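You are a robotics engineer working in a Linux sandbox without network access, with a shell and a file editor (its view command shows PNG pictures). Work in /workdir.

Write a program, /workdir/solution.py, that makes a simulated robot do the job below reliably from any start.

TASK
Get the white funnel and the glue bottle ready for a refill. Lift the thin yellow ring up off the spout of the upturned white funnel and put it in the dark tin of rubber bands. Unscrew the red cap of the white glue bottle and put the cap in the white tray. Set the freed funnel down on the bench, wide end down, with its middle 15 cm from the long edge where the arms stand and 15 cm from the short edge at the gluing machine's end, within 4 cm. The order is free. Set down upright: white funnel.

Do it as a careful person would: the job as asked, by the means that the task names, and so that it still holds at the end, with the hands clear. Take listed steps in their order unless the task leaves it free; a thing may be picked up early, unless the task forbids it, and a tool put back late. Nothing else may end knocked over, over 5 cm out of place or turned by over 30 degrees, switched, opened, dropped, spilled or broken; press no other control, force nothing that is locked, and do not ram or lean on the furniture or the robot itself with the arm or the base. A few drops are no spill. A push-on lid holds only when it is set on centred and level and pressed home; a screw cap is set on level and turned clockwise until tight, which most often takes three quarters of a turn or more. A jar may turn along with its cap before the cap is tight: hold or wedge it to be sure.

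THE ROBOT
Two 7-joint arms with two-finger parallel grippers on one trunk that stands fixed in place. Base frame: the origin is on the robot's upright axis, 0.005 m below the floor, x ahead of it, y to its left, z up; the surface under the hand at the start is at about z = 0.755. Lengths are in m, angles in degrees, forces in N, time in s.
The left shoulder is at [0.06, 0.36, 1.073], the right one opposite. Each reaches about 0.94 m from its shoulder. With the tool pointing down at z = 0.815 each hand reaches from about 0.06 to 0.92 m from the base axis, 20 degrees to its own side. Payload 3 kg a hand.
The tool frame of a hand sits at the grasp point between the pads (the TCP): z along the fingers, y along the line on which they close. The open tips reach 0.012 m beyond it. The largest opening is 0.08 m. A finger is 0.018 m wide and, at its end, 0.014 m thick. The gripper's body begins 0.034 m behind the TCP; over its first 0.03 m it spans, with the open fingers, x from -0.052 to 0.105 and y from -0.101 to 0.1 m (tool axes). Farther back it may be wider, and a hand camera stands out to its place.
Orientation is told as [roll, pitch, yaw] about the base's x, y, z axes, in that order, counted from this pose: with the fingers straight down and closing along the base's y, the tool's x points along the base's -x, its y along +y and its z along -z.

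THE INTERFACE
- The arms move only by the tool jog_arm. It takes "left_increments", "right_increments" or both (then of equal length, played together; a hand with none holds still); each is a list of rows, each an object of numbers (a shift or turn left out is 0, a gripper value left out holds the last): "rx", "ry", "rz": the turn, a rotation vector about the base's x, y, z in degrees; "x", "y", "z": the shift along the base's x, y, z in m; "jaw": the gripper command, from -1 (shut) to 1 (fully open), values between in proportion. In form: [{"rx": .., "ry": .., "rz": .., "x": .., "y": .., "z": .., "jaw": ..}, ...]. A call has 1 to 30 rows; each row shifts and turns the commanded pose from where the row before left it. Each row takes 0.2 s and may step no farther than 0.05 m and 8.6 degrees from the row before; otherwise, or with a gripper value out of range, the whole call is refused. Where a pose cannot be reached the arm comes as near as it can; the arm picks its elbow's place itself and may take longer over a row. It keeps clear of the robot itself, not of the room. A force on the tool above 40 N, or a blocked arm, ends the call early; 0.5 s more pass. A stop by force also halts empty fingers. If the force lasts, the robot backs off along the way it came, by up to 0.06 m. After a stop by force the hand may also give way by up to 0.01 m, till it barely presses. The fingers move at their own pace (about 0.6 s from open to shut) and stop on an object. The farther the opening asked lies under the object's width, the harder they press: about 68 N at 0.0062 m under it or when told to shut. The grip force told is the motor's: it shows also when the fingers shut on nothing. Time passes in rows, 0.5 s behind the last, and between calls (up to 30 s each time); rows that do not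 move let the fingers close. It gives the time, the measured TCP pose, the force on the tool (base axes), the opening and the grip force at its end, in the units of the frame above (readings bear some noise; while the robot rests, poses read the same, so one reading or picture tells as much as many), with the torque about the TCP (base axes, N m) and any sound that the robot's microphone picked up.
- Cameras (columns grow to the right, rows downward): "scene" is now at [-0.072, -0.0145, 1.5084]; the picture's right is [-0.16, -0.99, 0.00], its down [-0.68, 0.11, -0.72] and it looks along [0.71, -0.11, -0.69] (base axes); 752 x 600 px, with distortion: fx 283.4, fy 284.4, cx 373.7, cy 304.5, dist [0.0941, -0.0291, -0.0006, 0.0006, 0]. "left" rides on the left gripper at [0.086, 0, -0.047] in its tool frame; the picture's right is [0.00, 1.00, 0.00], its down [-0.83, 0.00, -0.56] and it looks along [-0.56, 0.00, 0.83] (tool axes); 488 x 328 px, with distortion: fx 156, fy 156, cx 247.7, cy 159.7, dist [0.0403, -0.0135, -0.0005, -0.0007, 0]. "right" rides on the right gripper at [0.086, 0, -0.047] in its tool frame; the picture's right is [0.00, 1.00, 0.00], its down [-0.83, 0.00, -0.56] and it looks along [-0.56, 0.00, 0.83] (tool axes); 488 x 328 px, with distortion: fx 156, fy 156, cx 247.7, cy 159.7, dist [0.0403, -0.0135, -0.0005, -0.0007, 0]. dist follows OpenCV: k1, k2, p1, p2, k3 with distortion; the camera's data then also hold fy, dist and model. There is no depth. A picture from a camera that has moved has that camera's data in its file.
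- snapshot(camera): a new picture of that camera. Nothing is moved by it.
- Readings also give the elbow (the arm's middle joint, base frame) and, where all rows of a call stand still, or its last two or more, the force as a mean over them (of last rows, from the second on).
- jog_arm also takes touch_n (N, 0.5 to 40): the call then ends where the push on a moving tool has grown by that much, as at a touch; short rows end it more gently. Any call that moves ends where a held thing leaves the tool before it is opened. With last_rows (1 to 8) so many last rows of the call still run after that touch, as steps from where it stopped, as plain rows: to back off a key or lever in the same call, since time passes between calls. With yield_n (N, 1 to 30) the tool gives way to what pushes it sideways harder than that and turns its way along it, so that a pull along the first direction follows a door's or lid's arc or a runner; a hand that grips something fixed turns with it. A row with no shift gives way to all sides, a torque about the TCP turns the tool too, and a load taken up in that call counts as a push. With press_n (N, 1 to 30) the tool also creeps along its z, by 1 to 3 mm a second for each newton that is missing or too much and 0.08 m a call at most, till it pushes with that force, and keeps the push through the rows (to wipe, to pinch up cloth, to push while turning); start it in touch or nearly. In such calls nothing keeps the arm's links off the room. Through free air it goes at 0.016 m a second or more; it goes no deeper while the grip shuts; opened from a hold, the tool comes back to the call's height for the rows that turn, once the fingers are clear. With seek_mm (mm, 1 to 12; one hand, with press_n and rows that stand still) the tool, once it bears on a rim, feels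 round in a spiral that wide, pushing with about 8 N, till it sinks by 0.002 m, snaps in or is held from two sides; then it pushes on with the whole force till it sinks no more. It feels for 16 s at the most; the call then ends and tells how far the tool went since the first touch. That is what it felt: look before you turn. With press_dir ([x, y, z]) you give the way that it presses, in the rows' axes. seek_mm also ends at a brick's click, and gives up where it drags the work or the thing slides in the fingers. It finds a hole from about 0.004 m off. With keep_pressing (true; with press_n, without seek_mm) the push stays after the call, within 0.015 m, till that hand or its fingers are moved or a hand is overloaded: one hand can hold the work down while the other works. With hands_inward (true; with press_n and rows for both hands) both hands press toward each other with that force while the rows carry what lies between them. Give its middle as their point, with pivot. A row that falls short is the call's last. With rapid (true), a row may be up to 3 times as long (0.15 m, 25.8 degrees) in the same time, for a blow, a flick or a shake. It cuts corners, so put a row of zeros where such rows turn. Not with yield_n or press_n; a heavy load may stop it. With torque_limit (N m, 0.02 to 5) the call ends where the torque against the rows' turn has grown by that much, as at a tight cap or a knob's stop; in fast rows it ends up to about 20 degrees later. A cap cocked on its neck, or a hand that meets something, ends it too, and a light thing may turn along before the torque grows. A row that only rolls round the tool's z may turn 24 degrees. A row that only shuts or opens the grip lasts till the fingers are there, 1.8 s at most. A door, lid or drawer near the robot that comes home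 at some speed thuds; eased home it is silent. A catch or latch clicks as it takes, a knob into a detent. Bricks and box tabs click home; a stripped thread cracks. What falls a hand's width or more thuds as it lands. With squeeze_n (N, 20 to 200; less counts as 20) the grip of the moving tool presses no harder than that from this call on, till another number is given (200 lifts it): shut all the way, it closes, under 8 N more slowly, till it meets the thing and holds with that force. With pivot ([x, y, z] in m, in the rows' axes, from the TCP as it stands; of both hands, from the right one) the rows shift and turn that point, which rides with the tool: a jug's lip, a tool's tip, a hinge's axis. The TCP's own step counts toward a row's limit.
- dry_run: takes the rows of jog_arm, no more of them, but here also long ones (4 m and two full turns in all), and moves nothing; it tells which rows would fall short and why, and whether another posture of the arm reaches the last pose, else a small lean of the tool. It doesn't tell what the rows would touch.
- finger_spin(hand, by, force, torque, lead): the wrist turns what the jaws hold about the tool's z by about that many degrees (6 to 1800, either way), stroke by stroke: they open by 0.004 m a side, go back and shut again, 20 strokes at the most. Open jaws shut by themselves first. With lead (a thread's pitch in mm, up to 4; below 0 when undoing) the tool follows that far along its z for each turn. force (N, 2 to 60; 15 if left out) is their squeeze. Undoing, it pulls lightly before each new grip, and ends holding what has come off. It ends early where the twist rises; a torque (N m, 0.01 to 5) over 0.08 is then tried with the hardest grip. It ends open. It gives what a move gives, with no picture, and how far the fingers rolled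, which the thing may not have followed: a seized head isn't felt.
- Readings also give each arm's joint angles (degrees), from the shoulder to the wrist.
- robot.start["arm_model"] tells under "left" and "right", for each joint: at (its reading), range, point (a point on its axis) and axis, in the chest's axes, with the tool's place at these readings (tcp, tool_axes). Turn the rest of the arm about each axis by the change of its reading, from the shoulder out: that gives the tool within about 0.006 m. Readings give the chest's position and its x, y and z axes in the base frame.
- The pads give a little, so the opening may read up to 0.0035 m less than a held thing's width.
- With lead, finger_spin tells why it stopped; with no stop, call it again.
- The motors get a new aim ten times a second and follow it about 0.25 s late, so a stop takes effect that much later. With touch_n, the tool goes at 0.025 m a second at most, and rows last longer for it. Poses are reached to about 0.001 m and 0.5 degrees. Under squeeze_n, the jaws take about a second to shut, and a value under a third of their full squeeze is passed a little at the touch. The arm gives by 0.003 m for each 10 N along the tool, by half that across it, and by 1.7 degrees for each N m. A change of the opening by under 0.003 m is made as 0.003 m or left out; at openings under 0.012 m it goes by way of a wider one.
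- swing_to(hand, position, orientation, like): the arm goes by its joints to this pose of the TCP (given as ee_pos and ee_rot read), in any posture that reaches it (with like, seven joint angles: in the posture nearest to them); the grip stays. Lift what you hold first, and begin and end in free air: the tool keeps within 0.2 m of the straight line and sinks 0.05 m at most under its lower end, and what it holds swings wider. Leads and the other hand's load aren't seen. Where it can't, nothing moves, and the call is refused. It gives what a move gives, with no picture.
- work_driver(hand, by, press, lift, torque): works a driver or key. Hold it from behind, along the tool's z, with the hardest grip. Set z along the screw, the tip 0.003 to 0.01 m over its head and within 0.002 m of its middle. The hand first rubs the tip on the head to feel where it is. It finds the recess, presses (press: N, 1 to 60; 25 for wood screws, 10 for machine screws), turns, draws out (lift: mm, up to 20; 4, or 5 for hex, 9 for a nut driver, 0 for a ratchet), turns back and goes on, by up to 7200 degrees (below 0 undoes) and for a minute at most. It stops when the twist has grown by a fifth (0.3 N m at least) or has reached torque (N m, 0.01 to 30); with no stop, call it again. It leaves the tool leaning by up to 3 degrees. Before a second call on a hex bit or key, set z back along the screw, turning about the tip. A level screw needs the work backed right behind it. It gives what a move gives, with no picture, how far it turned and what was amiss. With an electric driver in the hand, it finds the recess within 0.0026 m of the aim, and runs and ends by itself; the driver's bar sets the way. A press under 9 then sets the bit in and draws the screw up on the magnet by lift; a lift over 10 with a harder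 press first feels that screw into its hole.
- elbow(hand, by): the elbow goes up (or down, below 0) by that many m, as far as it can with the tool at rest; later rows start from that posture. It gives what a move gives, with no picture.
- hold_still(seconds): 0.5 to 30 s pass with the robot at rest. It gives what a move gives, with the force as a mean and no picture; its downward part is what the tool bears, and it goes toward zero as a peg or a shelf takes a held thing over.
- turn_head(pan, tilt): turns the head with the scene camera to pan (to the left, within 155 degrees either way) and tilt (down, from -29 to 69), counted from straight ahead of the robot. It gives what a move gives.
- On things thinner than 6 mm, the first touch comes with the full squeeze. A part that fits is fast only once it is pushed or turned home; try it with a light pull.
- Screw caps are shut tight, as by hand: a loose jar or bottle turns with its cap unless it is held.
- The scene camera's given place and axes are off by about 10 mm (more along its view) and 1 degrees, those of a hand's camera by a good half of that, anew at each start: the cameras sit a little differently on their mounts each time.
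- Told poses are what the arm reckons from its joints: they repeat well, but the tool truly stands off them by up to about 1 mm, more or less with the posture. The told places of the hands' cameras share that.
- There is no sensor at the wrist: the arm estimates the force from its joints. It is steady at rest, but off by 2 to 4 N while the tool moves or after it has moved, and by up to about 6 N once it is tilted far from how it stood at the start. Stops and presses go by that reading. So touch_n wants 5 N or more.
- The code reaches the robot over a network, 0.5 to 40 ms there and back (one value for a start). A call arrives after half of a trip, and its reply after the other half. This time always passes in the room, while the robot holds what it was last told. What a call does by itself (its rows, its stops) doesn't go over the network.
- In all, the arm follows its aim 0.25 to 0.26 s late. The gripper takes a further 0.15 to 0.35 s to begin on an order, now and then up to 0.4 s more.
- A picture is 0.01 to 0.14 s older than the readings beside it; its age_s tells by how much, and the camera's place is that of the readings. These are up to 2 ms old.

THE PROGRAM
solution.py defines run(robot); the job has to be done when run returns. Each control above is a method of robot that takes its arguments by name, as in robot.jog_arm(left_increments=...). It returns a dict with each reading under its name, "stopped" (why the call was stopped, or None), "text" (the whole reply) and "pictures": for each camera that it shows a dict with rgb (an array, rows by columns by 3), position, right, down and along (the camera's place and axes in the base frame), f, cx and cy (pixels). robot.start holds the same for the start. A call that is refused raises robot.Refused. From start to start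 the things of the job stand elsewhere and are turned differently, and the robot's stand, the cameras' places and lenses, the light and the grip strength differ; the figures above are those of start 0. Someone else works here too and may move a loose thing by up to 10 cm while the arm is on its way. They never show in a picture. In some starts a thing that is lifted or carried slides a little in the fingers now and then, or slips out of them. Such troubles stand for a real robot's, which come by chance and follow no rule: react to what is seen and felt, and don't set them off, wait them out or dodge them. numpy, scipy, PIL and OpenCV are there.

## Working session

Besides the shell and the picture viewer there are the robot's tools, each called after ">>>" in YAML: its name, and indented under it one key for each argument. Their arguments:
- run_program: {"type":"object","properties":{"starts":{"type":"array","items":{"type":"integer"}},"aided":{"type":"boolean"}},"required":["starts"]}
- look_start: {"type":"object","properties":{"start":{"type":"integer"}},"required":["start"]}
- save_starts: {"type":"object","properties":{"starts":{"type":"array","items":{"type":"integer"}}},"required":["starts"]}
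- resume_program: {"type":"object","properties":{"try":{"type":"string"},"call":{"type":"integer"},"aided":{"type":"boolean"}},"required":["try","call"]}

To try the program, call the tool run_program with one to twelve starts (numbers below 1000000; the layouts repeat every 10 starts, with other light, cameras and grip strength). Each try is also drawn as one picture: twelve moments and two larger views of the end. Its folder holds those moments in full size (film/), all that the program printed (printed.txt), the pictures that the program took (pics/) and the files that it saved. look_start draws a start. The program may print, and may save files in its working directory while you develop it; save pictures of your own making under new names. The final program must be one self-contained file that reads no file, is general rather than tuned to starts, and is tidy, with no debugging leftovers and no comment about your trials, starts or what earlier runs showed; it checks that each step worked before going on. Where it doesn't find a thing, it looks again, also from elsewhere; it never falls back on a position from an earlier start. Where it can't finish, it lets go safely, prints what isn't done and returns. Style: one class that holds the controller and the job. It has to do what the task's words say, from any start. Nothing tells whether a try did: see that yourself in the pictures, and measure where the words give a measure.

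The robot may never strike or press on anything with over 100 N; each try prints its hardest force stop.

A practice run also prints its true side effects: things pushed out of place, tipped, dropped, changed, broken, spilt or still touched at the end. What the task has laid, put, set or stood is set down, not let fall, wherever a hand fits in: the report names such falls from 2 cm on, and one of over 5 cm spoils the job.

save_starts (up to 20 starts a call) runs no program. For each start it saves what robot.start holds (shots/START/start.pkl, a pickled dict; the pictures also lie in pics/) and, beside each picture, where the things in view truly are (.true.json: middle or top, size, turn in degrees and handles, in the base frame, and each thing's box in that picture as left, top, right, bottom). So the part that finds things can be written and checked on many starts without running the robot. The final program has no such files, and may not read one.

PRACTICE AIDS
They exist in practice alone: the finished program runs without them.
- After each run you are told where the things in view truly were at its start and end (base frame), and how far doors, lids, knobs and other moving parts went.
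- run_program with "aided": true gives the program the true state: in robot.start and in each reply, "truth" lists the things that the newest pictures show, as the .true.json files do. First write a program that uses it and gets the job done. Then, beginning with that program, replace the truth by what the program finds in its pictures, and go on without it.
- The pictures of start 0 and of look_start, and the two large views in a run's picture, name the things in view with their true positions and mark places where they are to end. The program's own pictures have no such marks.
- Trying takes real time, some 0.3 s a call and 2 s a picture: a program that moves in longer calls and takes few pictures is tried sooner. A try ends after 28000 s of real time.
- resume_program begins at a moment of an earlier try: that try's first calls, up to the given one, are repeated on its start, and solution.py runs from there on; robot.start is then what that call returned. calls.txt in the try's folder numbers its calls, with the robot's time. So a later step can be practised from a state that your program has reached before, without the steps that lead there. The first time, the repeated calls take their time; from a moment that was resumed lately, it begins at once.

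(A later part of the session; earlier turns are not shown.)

```bash
cd /workdir/dev && cat p5_job.py; cat build.sh wrap.py
```

```text
    # ------------------------------------------------------------------ looking

    def look_round(self, shift=0.0):
        """Views of the whole working area, by both hands from several sides."""
        views = []
        for x, y, height, turn, lean in SURVEY:
            self.move_hands({hand: (self.over((x + shift / 2, side * y + shift - 0.03), height + abs(shift) / 2),
                                    self.aim(180 + side * turn, lean)) for hand, side in SIDE.items()})
            views += [self.snapshot(hand) for hand in HANDS]
        return views

    def survey(self):
        """Calibrate the cameras, and find the bench and the things on it."""
        earlier = []
        for shift in (0.0, -0.1, 0.08):
            views = self.look_round(shift)
            earlier += views
            if not self.calibrate(earlier):
                continue
            self.learn_wood(views)
            if (self.find_corner(earlier) and self.find_bench_height(views) and self.find_corner(earlier)
                    and all(self.spot(views, name, 0.6) for name in (*BULK, *BOXES))):
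                self.map_clutter(views)
                self.places["ring"] = SimpleNamespace(at=self.places["funnel"].at, height=RING_HEIGHT)
                return
        raise self.Setback("the bench or a thing on it was not found")

    def look_at(self, place, turn):
        """A view of a place from above, by a free hand, turned by an angle from its easiest heading."""
        options = []
        for hand, lean, more in itertools.product(HANDS, (30, 15, 0, -10), (0, -30, 30)):
            if not self.held[hand]:
                outward = place - self.arms[hand].points[0, :2]
                axes = self.aim(self.heading(outward) + 180 + turn + more, lean)
                sight = axes @ CAMERA_ALONG
                tcp = self.over(place, 0.06) + 0.26 * sight / sight[2] - axes @ CAMERA_AT
                options.append(SimpleNamespace(hand=hand, poses=[(tcp, axes)], price=(
                    (30 - lean) / 30 + abs(more) / 60 + np.linalg.norm(outward) + 0.6 * (hand != self.busy_hand))))
        best = self.cheapest(options, lambda option: self.rate_reach(option, other=self.partner(option.hand)))
        if not best:
            return []
        self.go_to(best)
        return [self.snapshot(best.hand)]

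    def views_of(self, place):
        """Ever more thorough looks at a place, each with the half width of the area to search."""
        if self.busy_hand:
            tcp, turn = self.pose(self.busy_hand)
            sight = self.over(place, 0.04) - tcp - turn @ CAMERA_AT
            if -sight[2] > 0.15 and min(-sight[2], sight @ turn @ CAMERA_ALONG) > 0.85 * np.linalg.norm(sight):
                yield [self.snapshot(self.busy_hand)], 0.16
        for turn in (0, 70, -70):
            yield self.look_at(place, turn), 0.16 if turn == 0 else 0.25
        if not any(self.held.values()):
            for hand in HANDS:
                self.park(hand)
            yield self.look_round(), 0.6

    def find(self, *names, beside=None):
        """Look until one of the things is seen, and give its name; also notes a thing beside it."""
        for views, half in self.views_of(self.places[names[0]].at):
            if beside:
                self.spot(views, beside, half)
            for name in names:
                if self.spot(views, name, half):
                    return name
        raise self.Setback(f"the {names[0]} was not found")

    # ------------------------------------------------------------------ taking and setting down

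    def hover_over(self, name, height, into):
        """Bring a hand over a thing, planning anew until it lies where the plan has it."""
        for _ in range(4):
            planned = self.places[name].at
            grip = self.plan_grip(name, height, into)
            self.go_to(grip)
            self.set_jaws(grip.hand, 0.056)
            self.need(self.spot([self.snapshot(grip.hand)], name), f"the {name} is not under the hand")
            if np.linalg.norm(self.places[name].at - planned) < 0.015:
                return grip
        raise self.Setback(f"the {name} does not stay in one place")

    def pick(self, name, height, into):
        """Take the ring, the funnel or the loose cap from above, and lift it."""
        grip = self.hover_over(name, height, into)
        hand, turn, at_funnel = grip.hand, grip.poses[0][1], height > 0.06
        for clear in (0.075 if name == "ring" else 0.05, 0.0):
            place = self.places[name]
            if name == "ring":
                heading = self.heading(turn[:, 1]) + 90
                by = (place.yaw - heading + 90) % 180 - 90
                self.need(abs(by) < 20, "the ring has turned")
                turn = self.aim(heading + by, grip.lean)
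            tcp = self.over(self.places["funnel"].at if at_funnel else place.at, height) - turn @ grip.offset
            if clear:
                self.move(hand, tcp + clear * UP, turn)
                seen = self.spot([self.snapshot(hand)], name, 0.03)
                self.need(seen and np.linalg.norm(self.places[name].at - place.at) < 0.015, f"the {name} has moved")
        self.move(hand, tcp + 0.03 * UP, turn, 0.015)
        self.need(self.feel(hand, tcp, turn, 0.005 if at_funnel else 0.015), f"the fingers met something by the {name}")
        if at_funnel:
            self.confirm(hand, "funnel")
        self.take(hand, name, 25 if name == "ring" else 30)
        self.move(hand, self.pose(hand)[0] + grip.lift * UP, pace=0.012)
        return grip

    def deliver(self, grip, into):
        """Carry a held thing to its spot, lower it until it touches, and let go."""
        hand = grip.hand
        for _ in range(4):
            way = self.plan_delivery(grip, self.joints(hand), into)
            if not way:
                into = "bench"
                way = self.need(self.plan_delivery(grip, self.joints(hand), into), f"no way on with the {grip.name}")
            for at, turn in way.poses:
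                if np.linalg.norm(at - self.pose(hand)[0]) > 0.003 or turn is not way.poses[0][1]:
                    self.move(hand, at, turn, 0.025)
            shift = self.find_below(hand, into) if into in BOXES else np.zeros(3)
            if shift is not None:
                break
        else:
            raise self.Setback(f"the {into} does not stay in one place")
        end = way.end + shift
        if grip.hover > 0.03:
            self.move(hand, end + 0.03 * UP, pace=0.02)
        self.need(self.feel(hand, end - 0.012 * UP, slack=0.036), f"the {grip.name} met something on its way down")
        self.places[grip.name].at = self.pose(hand)[0][:2]
        self.release(hand, 0.035 if grip.name == "funnel" else 0.014)
        self.move(hand, self.pose(hand)[0] + 0.04 * UP, pace=0.012)
        self.rise(hand, 0.2 if grip.name == "funnel" else 0.16)

    def find_below(self, hand, name):
        """Check the container under a loaded hand; gives its small shift, or None if a new way is needed."""
        before = self.places[name]
        if self.spot([self.snapshot(hand)], name):
            shift, by = self.places[name].at - before.at, (self.places[name].yaw - before.yaw + 90) % 180 - 90
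            return np.r_[shift, 0] if np.linalg.norm(shift) < 0.015 and abs(by) < 10 else None
        for height in (0.24, 0.32):
            at = self.pose(hand)[0]
            self.rise(hand, 0.24)
            self.move(hand, self.over(0.9 * at + 0.1 * self.arms[hand].points[0], height))
            if self.spot([self.snapshot(hand)], name, 0.25):
                return None
        raise self.Setback(f"the {name} was not found")

    # ------------------------------------------------------------------ the bottle

    def hold_bottle(self):
        """Take the bottle from the side, and stand it where the other hand reaches its cap."""
        for _ in range(4):
            hold = self.plan_side_hold()
            hand, turn = hold.hand, hold.poses[0][1]
            self.rise(hand, 0.34)
            self.go_to(hold)
            self.set_jaws(hand, 0.08)
            self.need(self.spot([self.snapshot(hand)], "bottle"), "the bottle is not before the hand")
            if np.linalg.norm(self.places["bottle"].at - hold.home) < 0.012:
                break
        else:
            raise self.Setback("the bottle does not stay in one place")
        self.places["bottle"].at, self.side_hold = hold.home, hold
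        before, tcp = hold.poses[1][0], hold.poses[2][0]
        for height in (0.235, 0.15, BOTTLE_GRIP_HEIGHT):
            self.move(hand, self.over(before, height), turn, 0.025)
            shift = self.confirm(hand, "bottle")
        aside = turn[:, 1] * (turn[:, 1] @ shift)
        self.move(hand, (before + tcp) / 2 + aside, turn, 0.015)
        aside = turn[:, 1] * (turn[:, 1] @ self.confirm(hand, "bottle"))
        self.need(self.feel(hand, tcp + aside, turn, 0.005), "the fingers met something by the bottle")
        self.take(hand, "bottle", 50)
        hold.taken_at = self.pose(hand)[0]
        self.shift_bottle(hold.shift)

    def shift_bottle(self, shift):
        """Stand the held bottle at a shift from where it was taken, carrying it just off the bench."""
        hold = self.side_hold
        at, end = self.pose(hold.hand)[0], hold.taken_at + shift
        if np.linalg.norm((end - at)[:2]) > 0.01:
            self.move(hold.hand, at + 0.008 * UP, pace=0.004)
            self.move(hold.hand, np.r_[end[:2], at[2] + 0.008], pace=0.012)
            self.feel(hold.hand, np.r_[end[:2], at[2] - 0.002], slack=0.012)
        self.places["bottle"].at = hold.home + shift[:2]

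    def leave_bottle(self):
        """Stand the bottle back in its place, open the hand, and draw it back and up."""
        hold = self.side_hold
        if self.held[hold.hand]:
            self.shift_bottle(np.zeros(3))
        self.release(hold.hand, 0.08)
        at, turn = self.pose(hold.hand)
        back = np.clip(0.089 - (self.places["bottle"].at - at[:2]) @ turn[:2, 2], 0, 0.089)
        self.move_hands({hold.hand: (at - back * turn[:, 2], None)}, 0.015)
        self.rise(hold.hand, 0.34)
        self.side_hold = None

    def unscrew(self):
        """Unscrew the cap of the held bottle and lift it off; gives the grip on it."""
        hand, bottle = OTHER[self.side_hold.hand], self.places["bottle"]
        grip = self.plan_cap_grip(hand, bottle.at, self.partner(hand))
        self.need(np.isfinite(grip.total), "no way to the cap")
        self.go_to(grip)
        self.set_jaws(hand, 0.052)
        turn = grip.poses[0][1]
        for clear in (0.03, 0.0):
            bottle.at = bottle.at + self.confirm(hand, "bottle")[:2]
            tcp = self.over(bottle.at, CAP_HEIGHT + clear) - turn @ grip.offset
            self.need(self.feel(hand, tcp, turn), "the fingers met something by the cap")
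        self.places["cap"] = SimpleNamespace(at=bottle.at)
        for force in (45, 60, 60):
            self.call("finger_spin", hand=hand, by=-720, force=force, torque=2.5, lead=-4)
            if "come off" in self.state["text"]:
                break
        else:
            raise self.Setback("the cap does not come off")
        self.take(hand, "cap", 30)
        self.need(self.feel(hand, self.pose(hand)[0] + 0.018 * UP), "the cap still hangs on the bottle")
        self.move(hand, self.over(self.pose(hand)[0], CAP_HEIGHT + 0.06), pace=0.02)
        return grip

    # ------------------------------------------------------------------ the job

    def goal(self):
        return self.corner + GOAL_FROM_EDGES * self.bench_axes.sum(0)

    def ring_is_in_tin(self):
        self.find("ring", beside="tin")
        return self.lies_in(self.places["ring"].at, "tin")

    def put_ring_in_tin(self):
        self.deliver(self.pick("ring", self.places["ring"].height, "tin"), "tin")

    def funnel_is_in_place(self):
        self.find("funnel")
        return np.linalg.norm(self.places["funnel"].at - self.goal()) < (0.028 if self.funnel_set else 0.0)

    def put_funnel_in_place(self):
        self.deliver(self.pick("funnel", SPOUT_GRIP_HEIGHT, "goal"), "goal")
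        self.funnel_set = True

    def cap_is_in_tray(self):
        if "cap" not in self.places:
            self.find("bottle")
            return False
        if self.find("cap", "bottle", beside="tray") == "bottle":
            del self.places["cap"]
            return False
        return self.lies_in(self.places["cap"].at, "tray")

    def put_cap_in_tray(self):
        if "cap" in self.places:
            self.deliver(self.pick("cap", self.places["cap"].height - 0.003, "tray"), "tray")
        else:
            self.hold_bottle()
            self.deliver(self.unscrew(), "tray")
            self.let_go()

    def let_go(self):
        """Set down whatever is held, and get the hands clear of the things."""
        for hand in sorted(HANDS, key=lambda hand: bool(self.side_hold and self.side_hold.hand == hand)):
            if self.side_hold and self.side_hold.hand == hand:
                self.park(OTHER[hand])
                with contextlib.suppress(self.Setback):
                    self.leave_bottle()
                if self.side_hold:
                    self.held[hand] = None
                    self.leave_bottle()
                continue
            name = self.held[hand]
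            if name:
                self.places[name].at = self.pose(hand)[0][:2]
                self.move_hands({hand: (self.over(self.pose(hand)[0], 0.012), None)}, 0.005, touch_n=6)
            if name or self.state[f"{hand}_grasp_force"] > 3:
                self.release(hand, 0.02)
            self.rise(hand)

    def work(self):
        """Do each part until a look shows it done, then look at them all again; gives what isn't done."""
        parts = {"the ring is not in the tin": (self.ring_is_in_tin, self.put_ring_in_tin),
                 "the funnel is not in its place": (self.funnel_is_in_place, self.put_funnel_in_place),
                 "the cap is not in the tray": (self.cap_is_in_tray, self.put_cap_in_tray)}
        self.undone, tries, unchecked = set(parts), dict.fromkeys(parts, 0), list(parts)
        self.survey()
        while unchecked:
            part = unchecked[0]
            is_done, do = parts[part]
            try:
                if is_done():
                    self.undone.discard(part)
                    unchecked.remove(part)
                    continue
                self.undone.add(part)
                if tries[part] < MOST_TRIES:
                    unchecked += [other for other in parts if other not in unchecked and tries[other] <= MOST_TRIES]
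                    do()
            except (self.Setback, self.robot.Refused) as setback:
                print(f"Setback: {setback}")
                self.undone.add(part)
                self.let_go()
            tries[part] += 1
            if tries[part] > MOST_TRIES:
                unchecked.remove(part)

    def run(self):
        try:
            self.work()
        except (self.Setback, self.robot.Refused) as setback:
            print(f"Stopped: {setback}")
        with contextlib.suppress(self.robot.Refused):
            self.let_go()
            for hand in HANDS:
                self.park(hand)
        print("Not done: " + "; ".join(sorted(self.undone)) if self.undone else "Done.")


def run(robot):
    RefillJob(robot).run()
#!/bin/bash
cd /workdir/dev
if [ "$1" = final ]; then cat p[0-9]_*.py | grep -v '# DEV$' > ../solution.py
else cat p[0-9]_*.py > ../solution.py; if [ -n "$1" ]; then sed "/#HOOK/r $1" wrap.py; else cat wrap.py; fi >> ../solution.py; fi
python3 -m py_compile ../solution.py


def run(robot):
    import pickle,time,traceback
    LOG=open('log.txt','w'); T={}; views=[]; hist=[]
    N={'ring':'yellow pull ring','funnel':'white funnel','bottle':'glue bottle','tray':'white work tray','tin':'rubber band tin','cap':'red bottle cap'}
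    def log(*a): print(*a,file=LOG,flush=True)
    def mm(v): return np.round(np.asarray(v,float)*1e3,1).tolist()
    def note(x):
        for o in x.get('truth') or []:
            p=T.get(o['name'])
            if o['name'] in N.values() and p and (np.linalg.norm(np.subtract(p['centre'],o['centre']))>.004 or abs(p['tilt']-o['tilt'])>4): log('      TRUTH',o['name'],o['centre'],o['yaw'],o['tilt'])
            T[o['name']]=o
    def true(n):
        o=T.get(N[n])
        if not o: return np.full(2,np.nan)
        return np.array(o['centre'][:2])-(0.01*RefillJob.way(o['yaw'])[:2] if n=='funnel' else 0)
    class R:
        start=robot.start; Refused=robot.Refused; n=0
        def __getattr__(s,k):
            def f(**a):
                try: x=getattr(robot,k)(**a)
                except robot.Refused as e: log('  REFUSED',k,a.get('hand'),e); raise
                R.n+=1; note(x)
                if k not in('snapshot','hold_still'):
                    for h in HANDS:
                        if a.get('hand')==h or h+'_increments' in a:
                            log(' #%d %.0fs'%(R.n,x['time_s']),k[:5],h[0],x[h+'_ee_pos'],'F',x[h+'_wrist_force'],'g',x[h+'_finger_gap'],x[h+'_grasp_force'],'q',np.round(x[h+'_joint angles']).astype(int).tolist(),('like %s'%np.round(a['like']).astype(int).tolist()) if 'like' in a else '',x.get('fingers rolled',''),('STOP '+x['stopped'][:110]) if x['stopped'] else '')
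                return x
            return f
    note(robot.start)
    class J(RefillJob):
        def make_view(s,h,p):
            v=super().make_view(h,p); views.append(dict(hand=h,n=R.n,tool=v.tool,gap=v.gap,at=v.told_at,T={k:T.get(n) for k,n in N.items()})); return v
        def match(s,V,n,m,half,*a,**k):
            r=super().match(V,n,m,half,*a,**k); b=s.dbg
            if hasattr(b,'at'): log('   match v%d'%(len(views)-1),n,'%.2f'%b.score,'h %.3f'%b.height,'ok' if r else 'NO',b.at.round(3).tolist(),b.yaw,'err',mm(b.at-true(n)))
            return r
        def match_ring(s,V,m,half,*a,**k):
            r=super().match_ring(V,m,half,*a,**k); b=s.dbg
            if hasattr(b,'at'): log('   match v%d'%(len(views)-1),'ring','%.2f'%b.score,'h %.3f'%b.height,'ok' if r else 'NO',b.at.round(3).tolist(),b.yaw,'err',mm(b.at-true('ring')),'yawerr',(b.yaw-T[N['ring']]['yaw'])%180-90)
            return r
        def fit(s,V,n,p,*a,**k):
            r=super().fit(V,n,p,*a,**k); log('   fit v%d'%(len(views)-1),n,'%.2f'%r[1],r[0].round(4).tolist(),'err',mm(r[0][:2]-true(n))); return r
        def map_clutter(s,V):
            super().map_clutter(V); log('BENCH z %.4f'%s.bench_z,'true',T.get('bench back strip',{}).get('top'),'goal',s.goal().round(4).tolist())
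    def traced(name):
        f=getattr(RefillJob,name)
        def g(s,*a,**k):
            t=time.time(); depth[0]+=name.startswith('plan')
            if not name.startswith('plan'): log('>',name,[x for x in a if isinstance(x,(str,int,float))])
            try: r=f(s,*a,**k)
            except RefillJob.Setback as e: log('SETBACK in',name,e); raise
            finally: depth[0]-=name.startswith('plan')
            if name.startswith('plan') and not depth[0]: log('>',name,'%.1fs'%(time.time()-t),r and {k:(np.round(v,2).tolist() if not isinstance(v,str) else v) for k,v in vars(r).items() if k in('hand','price','total','shift','end')})
            return r
        setattr(J,name,g)
    depth=[0]
    for n in 'plan_grip plan_delivery plan_side_hold plan_cap_grip pick deliver hold_bottle unscrew leave_bottle let_go find'.split(): traced(n)
    j=J(R())
    #HOOK
    try: j.run()
    except Exception: log(traceback.format_exc()); print('CRASH')
    pickle.dump(dict(views=views,T=T,**{k:getattr(j,k) for k in('mounts','wood','corner','bench_axes','bench_z','places','clutter','arms')}),open('state.pkl','wb'))
```

View /workdir/start0/pics/000_scene.png

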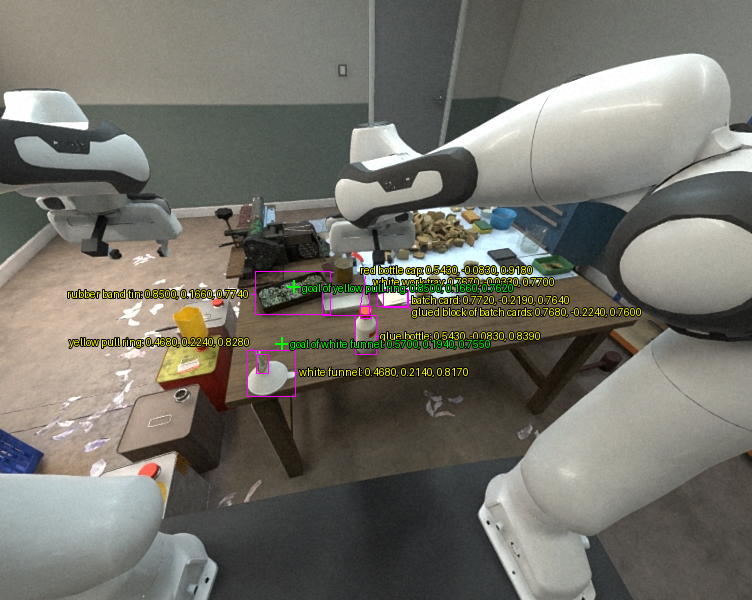

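```bash
cd /workdir/dev && cat ed.py ld.py t9.py lg.sh rep.py x_common.py; ls ../runs | tail -60
```

```text
def sub(f,a,b,n=1):
    s=open('/workdir/dev/'+f).read(); assert s.count(a)==n,(f,a,s.count(a)); open('/workdir/dev/'+f,'w').write(s.replace(a,b))
def block(f,start,end,new):
    s=open('/workdir/dev/'+f).read(); a=s.index(start); b=s.index(end,a+1) if end else len(s); open('/workdir/dev/'+f,'w').write(s[:a]+new+s[b:])
import pickle,json,glob,os,sys,importlib.util,numpy as np,cv2
from types import SimpleNamespace
from PIL import Image
def module():
    src=''.join(open(f).read() for f in sorted(glob.glob('/workdir/dev/p[0-9]_*.py')))
    import types; m=types.ModuleType('sol'); exec(compile(src,'sol','exec'),m.__dict__); return m
S=module()
def load(d):
    st=pickle.load(open(d+'/state.pkl','rb'))
    j=S.RefillJob.__new__(S.RefillJob)
    for k in('mounts','wood','corner','bench_axes','bench_z','places','clutter','arms'): setattr(j,k,st[k])
    j.held=dict.fromkeys(S.HANDS)
    files=sorted((f for f in glob.glob(d+'/pics/*.png') if '/000_' not in f),key=lambda f:int(os.path.basename(f).split('_')[0]))
    def view(i):
        r=st['views'][i]; f=files[i][:-4]
        p=json.load(open(f+'.json')); p['rgb']=np.array(Image.open(f+'.png').convert('RGB'))
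        j.pose=lambda h:r['tool']; j.gap=lambda h:r['gap']
        v=j.make_view(r['hand'],p); v.T=r['T']; v.file=f+'.png'; return v
    return j,st,view
def tile(ims,cols,out='/workdir/dev/m.png'):
    h=max(i.shape[0] for i in ims); w=max(i.shape[1] for i in ims)
    rows=(len(ims)+cols-1)//cols; M=np.zeros((rows*h,cols*w,3),np.uint8)
    for k,i in enumerate(ims):
        if i.ndim==2: i=np.dstack([i]*3)
        M[k//cols*h:k//cols*h+i.shape[0],k%cols*w:k%cols*w+i.shape[1]]=i
    Image.fromarray(M).save(out)
def label(im,t):
    im=np.ascontiguousarray(im); cv2.putText(im,t,(2,11),0,.38,(0,0,255),1); return im
from ld import *
# usage: run name i j k...
ims=[]
for spec in sys.argv[2:]:
    d,name,idx=spec.split(':'); j,st,view=load('../runs/'+d)
    for i in map(int,idx.split(',')):
        v=view(i); im=cv2.resize(v.rgb,None,fx=1,fy=1)
        if name:
            o=v.T[name]; c=np.array(o['centre'][:2])-(0.01*j.way(o['yaw'])[:2] if name=='funnel' else 0)
            P,_=j.outline(v,name,j.over(c,0))
            for p in j.project(v,P)[::2]: cv2.circle(im,(int(round(p[0])),int(round(p[1]))),0,(0,255,0),-1)
        ims.append(label(im,'%s v%d'%(d,i)))
tile(ims,int(sys.argv[1]))
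#!/bin/bash
# lg.sh run from to : compact log
sed -n "/$2/,/$3/p" /workdir/runs/$1/log.txt | grep -v -E '^   (match|fit)' | sed -E 's/ q \[[^]]*\]//; s/like \[[^]]*\]//; s/, / /g; s/jog_a //; s/(TRUTH )(yellow pull |white |red bottle |glue |rubber band )/\1/; s/^ +//' | cut -c1-${4:-130}
import sys,glob,pickle,re,numpy as np
for d in sorted(glob.glob('/workdir/runs/%s_start*'%sys.argv[1])):
    L=open(d+'/log.txt').read().splitlines()
    print(d.split('/')[-1],'|',open(d+'/printed.txt').read().strip().replace('\n',' / ')[:300])
    for l in L:
        if ('STOP' in l and 'come off' not in l and 'touch' not in l) or 'REFUSED' in l or 'Error' in l: print('    ',l[:60],'...',l[-130:])
import numpy as np
def tr(robot,h,tag,name='glue bottle'):
    x=robot.hold_still(seconds=.5); x['truth']=robot.snapshot(camera=h)['truth']; o=[o for o in x['truth'] if o['name']==name]
    print(tag,x[h+'_ee_pos'],'g',x[h+'_finger_gap'],x[h+'_grasp_force'],'F',x[h+'_wrist_force'],o and (o[0]['centre'],o[0]['yaw'],o[0]['tilt'])); return x
def jog(robot,h,rows,**k): return robot.jog_arm(**{h+'_increments':rows},**k)
from scipy.spatial.transform import Rotation as Ro
D=np.diag([-1.,1,-1])
aim=lambda hd,l:Ro.from_euler('yz',[l,hd+180],degrees=True).as_matrix()@D
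way=lambda a:np.array([np.cos(np.radians(a)),np.sin(np.radians(a)),0])
class H:
    def __init__(s,robot,h): s.r=robot; s.h=h; s.x=robot.hold_still(seconds=.5); s.f=open('log.txt','a')
    def log(s,*a): print(*a,file=s.f,flush=True)
    def jog(s,rows,**k): s.x=jog(s.r,s.h,rows,**k); return s.x
    def jaw(s,g,n=20,w=1): return s.jog([{'jaw':g/.04-1}]+[{}]*w,squeeze_n=n)[s.h+'_finger_gap']
    def T(s): return {o['name']:o for o in s.r.snapshot(camera=s.h)['truth']}
    def pose(s): return np.array(s.x[s.h+'_ee_pos']),Ro.from_euler('xyz',s.x[s.h+'_ee_rot'],degrees=True).as_matrix()@D
    def F(s): return s.x[s.h+'_wrist_force']
    def go(s,p,R=None,n=5,**k):
        p0,R0=s.pose(); R=R0 if R is None else R; w=np.r_[p-p0,Ro.from_matrix(R@R0.T).as_rotvec(degrees=True)]/n
        return s.jog([dict(zip(('x','y','z','rx','ry','rz'),w.tolist()))]*n,**k)
004_start0
005_start0
006_start0
007_start0
007_start1
007_start15
007_start2
007_start3
007_start35
007_start4
007_start5
007_start6
007_start7
007_start8
007_start9
008_start10
009_start11
009_start12
009_start13
009_start14
009_start16
009_start17
009_start18
009_start19
009_start25
009_start45
010_start12
010_start17
010_start20
010_start21
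010_start22
010_start23
010_start24
010_start25
010_start26
010_start28
010_start29
010_start55
011_start17
012_start17
013_start17
014_start17
015_start17
016_start17
017_start17
018_start21
019_start21
020_start21
```

```bash
cd /workdir && cat solution.py | tail -40; ls dev; for r in 018_start21 019_start21 020_start21 017_start17; do echo == $r; cat runs/$r/printed.txt | head -30; cat runs/$r/log.txt 2>/dev/null | head -30; done
```

```text
import numpy as np
def tr(robot,h,tag,name='glue bottle'):
    x=robot.hold_still(seconds=.5); x['truth']=robot.snapshot(camera=h)['truth']; o=[o for o in x['truth'] if o['name']==name]
    print(tag,x[h+'_ee_pos'],'g',x[h+'_finger_gap'],x[h+'_grasp_force'],'F',x[h+'_wrist_force'],o and (o[0]['centre'],o[0]['yaw'],o[0]['tilt'])); return x
def jog(robot,h,rows,**k): return robot.jog_arm(**{h+'_increments':rows},**k)
from scipy.spatial.transform import Rotation as Ro
D=np.diag([-1.,1,-1])
aim=lambda hd,l:Ro.from_euler('yz',[l,hd+180],degrees=True).as_matrix()@D
way=lambda a:np.array([np.cos(np.radians(a)),np.sin(np.radians(a)),0])
class H:
    def __init__(s,robot,h): s.r=robot; s.h=h; s.x=robot.hold_still(seconds=.5); s.f=open('log.txt','a')
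    def log(s,*a): print(*a,file=s.f,flush=True)
    def jog(s,rows,**k): s.x=jog(s.r,s.h,rows,**k); return s.x
    def jaw(s,g,n=20,w=1): return s.jog([{'jaw':g/.04-1}]+[{}]*w,squeeze_n=n)[s.h+'_finger_gap']
    def T(s): return {o['name']:o for o in s.r.snapshot(camera=s.h)['truth']}
    def pose(s): return np.array(s.x[s.h+'_ee_pos']),Ro.from_euler('xyz',s.x[s.h+'_ee_rot'],degrees=True).as_matrix()@D
    def F(s): return s.x[s.h+'_wrist_force']
    def go(s,p,R=None,n=5,**k):
        p0,R0=s.pose(); R=R0 if R is None else R; w=np.r_[p-p0,Ro.from_matrix(R@R0.T).as_rotvec(degrees=True)]/n
        return s.jog([dict(zip(('x','y','z','rx','ry','rz'),w.tolist()))]*n,**k)
def run(robot):
    a=H(robot,'right'); T=a.T(); hd=-83; Z=.749
    for L,b,h in ((45,4,81),(45,4,79),(45,4,77),(45,4,75),(45,4,83),(45,4,85),(45,0,81),(45,8,81),(45,8,77),(45,0,84),(45,8,84),(45,4,87),(45,4,89)):
        c=np.array(T['yellow pull ring']['centre']); R=aim(hd,L); p=np.r_[c[:2],Z+h/1e3]-b/1e3*way(hd)
        a.go(p+[0,0,.015],R); a.go(p,R); F0=a.F(); g=a.jaw(0,25,4); F=a.F(); dz=a.pose()[0][2]-p[2]
        a.go(a.pose()[0]+[0,0,.012]); T=a.T(); r=T['yellow pull ring']; g2=a.x['right_finger_gap']
        a.log(L,b,h,'Fz',F0[2],F[2],'dz %.4f'%dz,'gap',g,g2,'ring',((r['centre']-c)*1e3).round(),r['tilt'],'funnel z',T['white funnel']['centre'][2])
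        a.go(p+[0,0,max(dz,0)]); a.jaw(.05); a.go(p+[0,0,.015]); T=a.T()
base.py
build.sh
cam.py
crop.py
ed.py
hold.py
ld.py
lg.sh
m.png
m1.png
mounts.pkl
off.py
p0_head.py
p1_vision.py
p2_find.py
p3_plan.py
p4_move.py
p5_job.py
rep.py
sheet.py
summ.py
t1.py
t10.py
t11.py
t12.py
t13.py
t2.py
t3.py
t4.py
t5.py
t6.py
t7.py
t8.py
t9.py
wrap.py
x_common.py
== 018_start21
gap 0.0645
[-7.0, -2.0, 0]
-3 [-0.7, 4.6, 4.7] [-7.0, 0.0, 3] 0.0649 [-8.0, -3.0, 1]
3 [0.3, 2.0, 7.7] [-6.0, -1.0, 2] 0.0645 [-8.0, -1.0, 0]
-5 [-0.6, 1.5, 0.1] [-7.0, -1.0, 0] 0.0627 [0.0, -0.0, 0]
== 019_start21
Traceback (most recent call last):
  File "solution.py", line 25, in run
    a.go(p+[0,0,.015],R); a.go(p,R); F0=a.F(); g=a.jaw(0,25,4); F=a.F(); dz=a.pose()[0][2]-p[2]
    ~~~~^^^^^^^^^^^^^^^^
  File "solution.py", line 20, in go
    return s.jog([dict(zip(('x','y','z','rx','ry','rz'),w.tolist()))]*n,**k)
           ~~~~~^^^^^^^^^^^^^^^^^^^^^^^^^^^^^^^^^^^^^^^^^^^^^^^^^^^^^^^^^^^^
  File "solution.py", line 13, in jog
    def jog(s,rows,**k): s.x=jog(s.r,s.h,rows,**k); return s.x
                             ~~~^^^^^^^^^^^^^^^^^^
  File "solution.py", line 5, in jog
    def jog(robot,h,rows,**k): return robot.jog_arm(**{h+'_increments':rows},**k)
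                                      ~~~~~~~~~~~~~^^^^^^^^^^^^^^^^^^^^^^^^^^^^^^
Refused: row 1 steps farther than a row can; nothing moved
== 020_start21
45 4 81 Fz 0.1 -0.8 dz -0.0003 gap 0.0277 0.0277 ring [ 0.  0. 13.] 1 funnel z 0.811
45 4 79 Fz -0.1 3.2 dz 0.0006 gap 0.0279 0.0279 ring [ 0. -1. 12.] 0 funnel z 0.823
45 4 77 Fz 0.7 3.9 dz 0.0019 gap 0.0282 0.0282 ring [ 0. -2.  9.] 2 funnel z 0.821
45 4 75 Fz 1.8 7.7 dz 0.0034 gap 0.0282 0.0279 ring [ 0. -3.  9.] 2 funnel z 0.82
45 4 83 Fz 0.1 0.9 dz 0.0009 gap 0.0277 0.0277 ring [-1.  1. 11.] 2 funnel z 0.811
45 4 85 Fz 0.3 0.3 dz 0.0002 gap 0.0277 0.0277 ring [ 0.  0. 12.] 1 funnel z 0.811
45 0 81 Fz 1.1 1.0 dz -0.0001 gap 0.0279 0.0279 ring [ 0.  0. 13.] 1 funnel z 0.811
45 8 81 Fz -0.6 -0.6 dz 0.0002 gap 0.0277 0.0277 ring [ 0.  0. 13.] 2 funnel z 0.811
45 8 77 Fz 1.8 3.7 dz 0.0013 gap 0.0279 0.0277 ring [ 0.  0. 12.] 1 funnel z 0.823
45 0 84 Fz 2.8 2.4 dz -0.0006 gap 0.0277 0.0277 ring [ 0.  0. 12.] 2 funnel z 0.811
45 8 84 Fz -0.7 0.3 dz -0.0006 gap 0.0277 0.0277 ring [ 0.  0. 13.] 2 funnel z 0.811
45 4 87 Fz 0.8 1.2 dz 0.0002 gap 0.0275 0.0275 ring [ 0. -1. 12.] 1 funnel z 0.811
45 4 89 Fz 1.2 0.7 dz -0.0005 gap 0.0277 0.0277 ring [ 0.  0. 12.] 1 funnel z 0.811
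== 017_start17
gap 0.0647
[-8.0, -2.0, 1]
-3 [-2.7, -2.1, 5.7] [-8.0, -1.0, 3] 0.0647 [-8.0, -2.0, 1]
3 [-2.4, -5.6, 10.4] [-8.0, -3.0, 2] 0.065 [-9.0, 2.0, 1]
-5 [-2.4, -3.4, 2.7] [-9.0, 3.0, 5] 0.0644 [-9.0, 2.0, 0]
5 [-2.8, -3.2, 3.0] [-8.0, 2.0, 0] 0.0622 [-1.0, 2.0, 0]
```

```bash
cd /workdir && for r in 011_start17 012_start17 013_start17 014_start17 015_start17 016_start17; do echo == $r; cat runs/$r/printed.txt | head -14 | cut -c1-170; done; ls runs/018_start21 runs/018_start21/pics; dev/lg.sh 010_start21 '> hold_bottle' '> leave_bottle' | head -70
```

```text
== 011_start17
Traceback (most recent call last):
  File "solution.py", line 7, in run
    h='right'; x=tr(robot,h,'start'); print([o.get('size') for o in x['truth'] if o['name']=='glue bottle'])
                 ~~^^^^^^^^^^^^^^^^^
  File "solution.py", line 4, in tr
    print(tag,x[h+'_ee_pos'],'g',x[h+'_finger_gap'],x[h+'_grasp_force'],'F',x[h+'_wrist_force'],o and (o[0]['centre'],o[0]['yaw'],o[0]['tilt'])); return x
              ~^^^^^^^^^^^^^
KeyError: 'right_ee_pos'
== 012_start17
Traceback (most recent call last):
  File "solution.py", line 7, in run
    h='right'; x=tr(robot,h,'start'); print([o.get('size') for o in x['truth'] if o['name']=='glue bottle'])
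                 ~~^^^^^^^^^^^^^^^^^
  File "solution.py", line 4, in tr
    print(tag,x[h+'_ee_pos'],'g',x[h+'_finger_gap'],x[h+'_grasp_force'],'F',x[h+'_wrist_force'],o and (o[0]['centre'],o[0]['yaw'],o[0]['tilt'])); return x
              ~^^^^^^^^^^^^^
KeyError: 'right_ee_pos'
== 013_start17
start [0.4291, -0.3089, 0.811] g 0.0616 39.9 F [-2.3, -4.5, 2.6] ([0.429, -0.307, 0.825], 128.0, 0)
[[0.066, 0.066, 0.168]]
68 [0.4291, -0.3089, 0.811] g 0.0678 0.0 F [-2.3, -3.7, 2.5] ([0.429, -0.307, 0.824], 128.0, 0)
80 [0.4291, -0.3089, 0.811] g 0.0798 0.1 F [-2.4, -3.8, 2.5] ([0.429, -0.307, 0.824], 128.0, 0)
wait [0.4291, -0.3089, 0.811] g 0.0798 0.0 F [-2.3, -3.7, 2.5] ([0.429, -0.307, 0.824], 128.0, 0)
== 014_start17
start [0.4296, -0.3094, 0.8113] g 0.0647 41.7 F [-2.9, -4.1, 3.4] ([0.429, -0.311, 0.825], 125.0, 1)
[[0.066, 0.066, 0.168]]
68 [0.4296, -0.3097, 0.8112] g 0.0683 2.1 F [-3.0, -3.5, 3.0] ([0.428, -0.312, 0.825], 125.0, 0)
80 [0.4296, -0.3098, 0.8112] g 0.0801 0.0 F [-3.0, -4.0, 3.1] ([0.422, -0.312, 0.825], 125.0, 0)
wait [0.4296, -0.3098, 0.8111] g 0.0801 0.0 F [-2.9, -3.8, 3.0] ([0.421, -0.307, 0.825], 132.0, 0)
== 015_start17
open [0.4296, -0.3095, 0.8112] g 0.0795 0.0 F [-3.1, -3.8, 2.7] ([0.422, -0.311, 0.825], 125.0, 1)
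shut [0.4296, -0.3096, 0.8113] g 0.065 21.1 F [-3.9, -4.5, 2.9] ([0.429, -0.312, 0.825], 125.0, 0)
open [0.4296, -0.3098, 0.8111] g 0.0798 0.0 F [-3.7, -4.9, 2.8] ([0.422, -0.312, 0.825], 125.0, 0)
down [0.4293, -0.3083, 0.8111] g 0.0801 0.9 F [-4.6, -4.3, 5.9] ([0.422, -0.309, 0.825], 127.0, 0)
shut [0.4299, -0.3093, 0.811] g 0.0644 15.2 F [-2.6, -5.6, 1.8] ([0.43, -0.309, 0.825], 128.0, 0)
open [0.4298, -0.3093, 0.8109] g 0.0801 0.1 F [-3.5, -5.2, 1.8] ([0.422, -0.311, 0.824], 126.0, 0)
tilt [0.431, -0.3096, 0.8077] g 0.0801 0.1 F [-2.4, -3.3, 2.1] ([0.424, -0.309, 0.824], 127.0, 0)
back [0.4313, -0.3103, 0.8024] g 0.0801 0.0 F [-2.9, -3.2, 1.9] ([0.424, -0.309, 0.824], 128.0, 0)
shut [0.4311, -0.3103, 0.8023] g 0.0627 15.6 F [-2.5, -3.6, 2.4] ([0.431, -0.309, 0.824], 131.0, 0)
open [0.4311, -0.3103, 0.8023] g 0.0795 0.0 F [-2.5, -3.5, 2.1] ([0.431, -0.309, 0.824], 131.0, 0)
== 016_start17
runs/018_start21:
calls.txt
film
film.png
log.txt
pics
printed.txt
solution.py

runs/018_start21/pics:
175_right.json
175_right.png
177_right.json
177_right.png
182_right.json
182_right.png
184_right.json
184_right.png
188_right.json
188_right.png
190_right.json
190_right.png
195_right.json
195_right.png
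> hold_bottle []
> plan_side_hold 0.3s {'hand': 'right' 'shift': [0.0 0.0 0.0] 'price': 0.08 'total': 0.81}
#102 131s r [0.4372 -0.2069 1.0919] F [1.9 -0.7 0.6] g 0.0513 0.0   
#103 133s swing r [0.4249 -0.3062 1.0924] F [0.4 0.9 1.2] g 0.0513 0.0   
#104 135s r [0.424 -0.3072 1.0922] F [1.3 1.5 1.2] g 0.0801 0.0   
#107 138s r [0.4243 -0.3057 0.9875] F [0.7 1.3 2.2] g 0.0801 0.1   
#110 140s r [0.4245 -0.307 0.9025] F [2.0 3.5 2.0] g 0.0801 0.0   
#113 142s r [0.4244 -0.3069 0.8219] F [1.3 1.8 1.6] g 0.0801 0.1   
#116 145s r [0.4159 -0.265 0.823] F [0.0 0.2 1.1] g 0.0801 0.2   
#119 148s r [0.4073 -0.2232 0.8225] F [1.2 1.8 1.9] g 0.0801 0.0   
#120 150s r [0.4074 -0.2232 0.8226] F [1.4 2.6 2.4] g 0.0612 42.4   
> unscrew []
> plan_cap_grip 0.0s {'hand': 'left' 'total': 0.0}
#122 154s swing l [0.4048 -0.22 0.9926] F [1.8 0.7 -0.6] g 0.0801 0.0   
#123 157s l [0.4054 -0.2194 0.9928] F [1.9 1.9 -0.4] g 0.053 0.1   
#126 159s l [0.406 -0.2195 0.9812] F [0.6 0.8 2.1] g 0.053 0.0   STOP stopped in row 5 (left hand): the force on the tool changed 
#127 161s l [0.4081 -0.2206 0.9505] F [1.6 0.2 0.9] g 0.053 0.0   
#130 164s l [0.4077 -0.2214 0.921] F [-0.5 -0.2 0.6] g 0.053 0.0   
TRUTH bottle [0.408 -0.225 0.833] -71.0 0
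TRUTH cap [0.408 -0.224 0.921] -109.0 0
#131 187s finge l [0.4082 -0.2238 0.9299] F [-0.4 0.8 -1.3] g 0.0343 43.8  -330.0 STOP it has come off its thread and is still hel
#132 189s l [0.4083 -0.2238 0.9299] F [-0.4 0.8 -1.4] g 0.0343 33.9   
TRUTH cap [0.408 -0.223 0.939] -109.0 0
#134 191s l [0.4082 -0.2234 0.9471] F [0.7 -0.2 -0.7] g 0.0343 33.7   
TRUTH cap [0.408 -0.224 0.967] -109.0 0
#135 192s l [0.4081 -0.224 0.9756] F [1.8 0.9 -1.2] g 0.0343 33.9   
> deliver ['tray']
> plan_delivery 1.2s {'price': 2.27 'end': [0.7 -0.15 0.78] 'total': 3.85}
TRUTH cap [0.554 -0.187 0.966] -86.0 12
#136 196s l [0.5545 -0.1855 0.9746] F [-0.6 0.3 0.7] g 0.0343 33.9   
TRUTH cap [0.703 -0.15 0.871] -62.0 24
#137 198s l [0.7029 -0.1468 0.8787] F [0.9 0.4 0.4] g 0.0343 33.4   
TRUTH cap [0.703 -0.149 0.8] -62.0 24
#140 201s l [0.703 -0.1461 0.8076] F [0.4 0.0 1.2] g 0.0343 33.5   
TRUTH cap [0.704 -0.15 0.767] -62.0 24
#141 203s l [0.7037 -0.1463 0.7752] F [0.6 2.0 4.7] g 0.0343 32.9   STOP stopped in row 11 (left hand): the force on the tool chan
TRUTH cap [0.705 -0.139 0.761] -64.0 0
#142 205s l [0.7037 -0.1463 0.7752] F [0.7 2.0 4.3] g 0.0484 0.0   
#143 206s l [0.703 -0.1455 0.8144] F [1.5 -0.1 -0.7] g 0.0484 0.0   
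#144 207s l [0.7026 -0.146 0.9128] F [0.5 2.4 -1.0] g 0.0484 0.0   
> let_go []
#145 208s l [0.703 -0.1454 0.9923] F [1.5 -1.5 -1.3] g 0.0484 0.1   
#146 212s swing l [0.46 0.4697 1.1125] F [2.9 0.3 -1.0] g 0.0484 0.1   
> leave_bottle []
```

```bash
cd /workdir && for d in runs/009_* runs/010_* runs/008_*; do grep -H -B3 -A4 -E "STOP.*(left the|leaves|slip|lost|no longer)" $d/log.txt | sed -E 's/ q \[[^]]*\]//; s/runs\///; s/\/log.txt//' | cut -c1-230; done | head -90
```

```text
010_start12-      TRUTH yellow pull ring [0.599, 0.147, 0.922] 166.0 16
010_start12- #61 80s jog_a l [0.6053, 0.1613, 0.9275] F [1.7, -1.8, 1.5] g 0.0269 19.7   
010_start12-      TRUTH yellow pull ring [0.64, 0.13, 0.755] 144.0 0
010_start12: #62 81s jog_a l [0.6807, 0.167, 0.9218] F [-0.6, -3.3, 3.3] g 0.0181 0.1   STOP stopped in row 4 (left hand): the held thing left the tool; the commanded pose is now the measured one
010_start12-SETBACK in deliver the ring is not in the left hand
010_start12-> let_go []
010_start12- #63 82s jog_a l [0.6807, 0.1667, 0.9939] F [1.5, -3.1, 1.2] g 0.0005 0.0   
010_start12-> find ['ring']
--
010_start12- #92 120s jog_a l [0.6456, 0.1257, 0.8968] F [0.4, 0.5, -0.8] g 0.0247 0.1   
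010_start12-SETBACK in deliver the ring is not in the left hand
010_start12-> let_go []
010_start12: #93 121s jog_a l [0.6455, 0.1259, 0.9225] F [0.3, 0.2, -0.8] g 0.0037 0.0   STOP stopped in row 1 (left hand): the held thing left the tool; the commanded pose is now the measured one
010_start12-> find ['ring']
010_start12-   match v24 tin 0.93 h 0.030 ok [0.78, 0.204] 108.0 err [7.0, 3.0]
010_start12-   match v24 funnel 0.80 h 0.003 ok [0.411, 0.148] 0.0 err [3.3, 6.3]
010_start12-   fit v24 funnel 0.68 [0.4084, 0.1419, 0.7538] err [0.5, -0.0]
--
010_start12- #115 148s jog_a l [0.7932, 0.1502, 0.8967] F [0.7, -0.2, -0.5] g 0.0275 20.3   
010_start12-   match v28 tin 0.81 h 0.030 ok [0.777, 0.195] 108.0 err [4.0, -6.0]
010_start12-      TRUTH yellow pull ring [0.759, 0.134, 0.793] -134.0 144
010_start12: #118 151s jog_a l [0.7917, 0.1559, 0.8264] F [0.7, -2.4, -0.7] g 0.0215 0.0   STOP stopped in row 4 (left hand): the held thing left the tool; the commanded pose is now the measured one
010_start12-SETBACK in deliver the ring is not in the left hand
010_start12-> let_go []
010_start12-      TRUTH yellow pull ring [0.761, 0.136, 0.789] -137.0 180
010_start12- #119 153s jog_a l [0.7917, 0.1559, 0.9942] F [0.0, -1.6, -0.9] g 0.0 51.6   
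010_start20-      TRUTH yellow pull ring [0.651, 0.211, 0.911] -34.0 1
010_start20- #44 59s jog_a l [0.659, 0.2219, 0.9145] F [-3.0, 0.6, -1.7] g 0.0278 19.6   
010_start20-      TRUTH yellow pull ring [0.727, 0.178, 0.745] 159.0 180
010_start20: #45 61s jog_a l [0.8134, 0.22, 0.901] F [-0.3, 1.7, -0.2] g 0.0035 0.0   STOP stopped in row 8 (left hand): the held thing left the tool; the commanded pose is now the measured one
010_start20-SETBACK in deliver the ring is not in the left hand
010_start20-> let_go []
010_start20- #46 62s jog_a l [0.8131, 0.2199, 0.9816] F [-1.6, 0.2, -0.8] g 0.0 44.4   
010_start20-> find ['ring']
--
010_start20- #262 432s jog_a l [0.5456, -0.0824, 0.9104] F [-1.0, 0.1, 0.1] g 0.0516 0.1   
010_start20-      TRUTH glue bottle [0.547, -0.086, 0.827] 69.0 0
010_start20-      TRUTH red bottle cap [0.547, -0.086, 0.909] -172.0 0
010_start20: #263 466s finge l [0.5455, -0.0827, 0.9126] F [0.3, -0.3, -0.8] g 0.0545 0.1  -182.0 STOP it turns too hard, or the strokes slip, at about 1.74 N m
010_start20: #264 502s finge l [0.5451, -0.0857, 0.9153] F [-0.3, 0.2, 0.1] g 0.0532 0.1  -167.0 STOP it turns too hard, or the strokes slip, at about 1.90 N m
010_start20-      TRUTH glue bottle [0.549, -0.088, 0.827] 105.0 1
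010_start20-      TRUTH red bottle cap [0.547, -0.087, 0.916] -179.0 1
010_start20- #265 557s finge l [0.5472, -0.0872, 0.9257] F [-0.3, -1.4, -0.6] g 0.0346 55.3  -490.0 STOP it has come off its thread and is still held
010_start20- #266 559s jog_a l [0.5473, -0.0872, 0.9256] F [-0.4, -1.4, -0.6] g 0.0348 29.2   
010_start23-> deliver ['tin']
010_start23-> plan_delivery 0.1s {'price': 0.07, 'end': [0.81, 0.14, 0.79], 'total': 0.89}
010_start23-      TRUTH yellow pull ring [0.544, 0.146, 0.75] 137.0 180
010_start23: #61 82s jog_a l [0.6528, 0.0885, 0.9208] F [-1.0, -1.4, 2.6] g 0.0127 0.0   STOP stopped in row 6 (left hand): the held thing left the tool; the commanded pose is now the measured one
010_start23-SETBACK in deliver the ring is not in the left hand
010_start23-> let_go []
010_start23- #62 83s jog_a l [0.6523, 0.0883, 0.9877] F [-2.1, -1.9, 1.2] g 0.0 49.1   
010_start23-> find ['ring']
008_start10-      TRUTH yellow pull ring [0.653, 0.209, 0.922] -34.0 0
008_start10- #44 58s jog_a l [0.6613, 0.2199, 0.9275] F [-3.0, -2.2, -1.6] g 0.0279 20.1   
008_start10-      TRUTH yellow pull ring [0.705, 0.189, 0.756] -168.0 180
008_start10: #45 60s jog_a l [0.7611, 0.2186, 0.9179] F [-3.0, 0.6, -1.3] g 0.0129 0.0   STOP stopped in row 5 (left hand): the held thing left the tool; the commanded pose is now the measured one
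008_start10-SETBACK in deliver the ring is not in the left hand
008_start10-> let_go []
008_start10- #46 61s jog_a l [0.7615, 0.2186, 0.9932] F [-2.4, -0.6, -3.9] g 0.0 44.8   
008_start10-> find ['ring']
```

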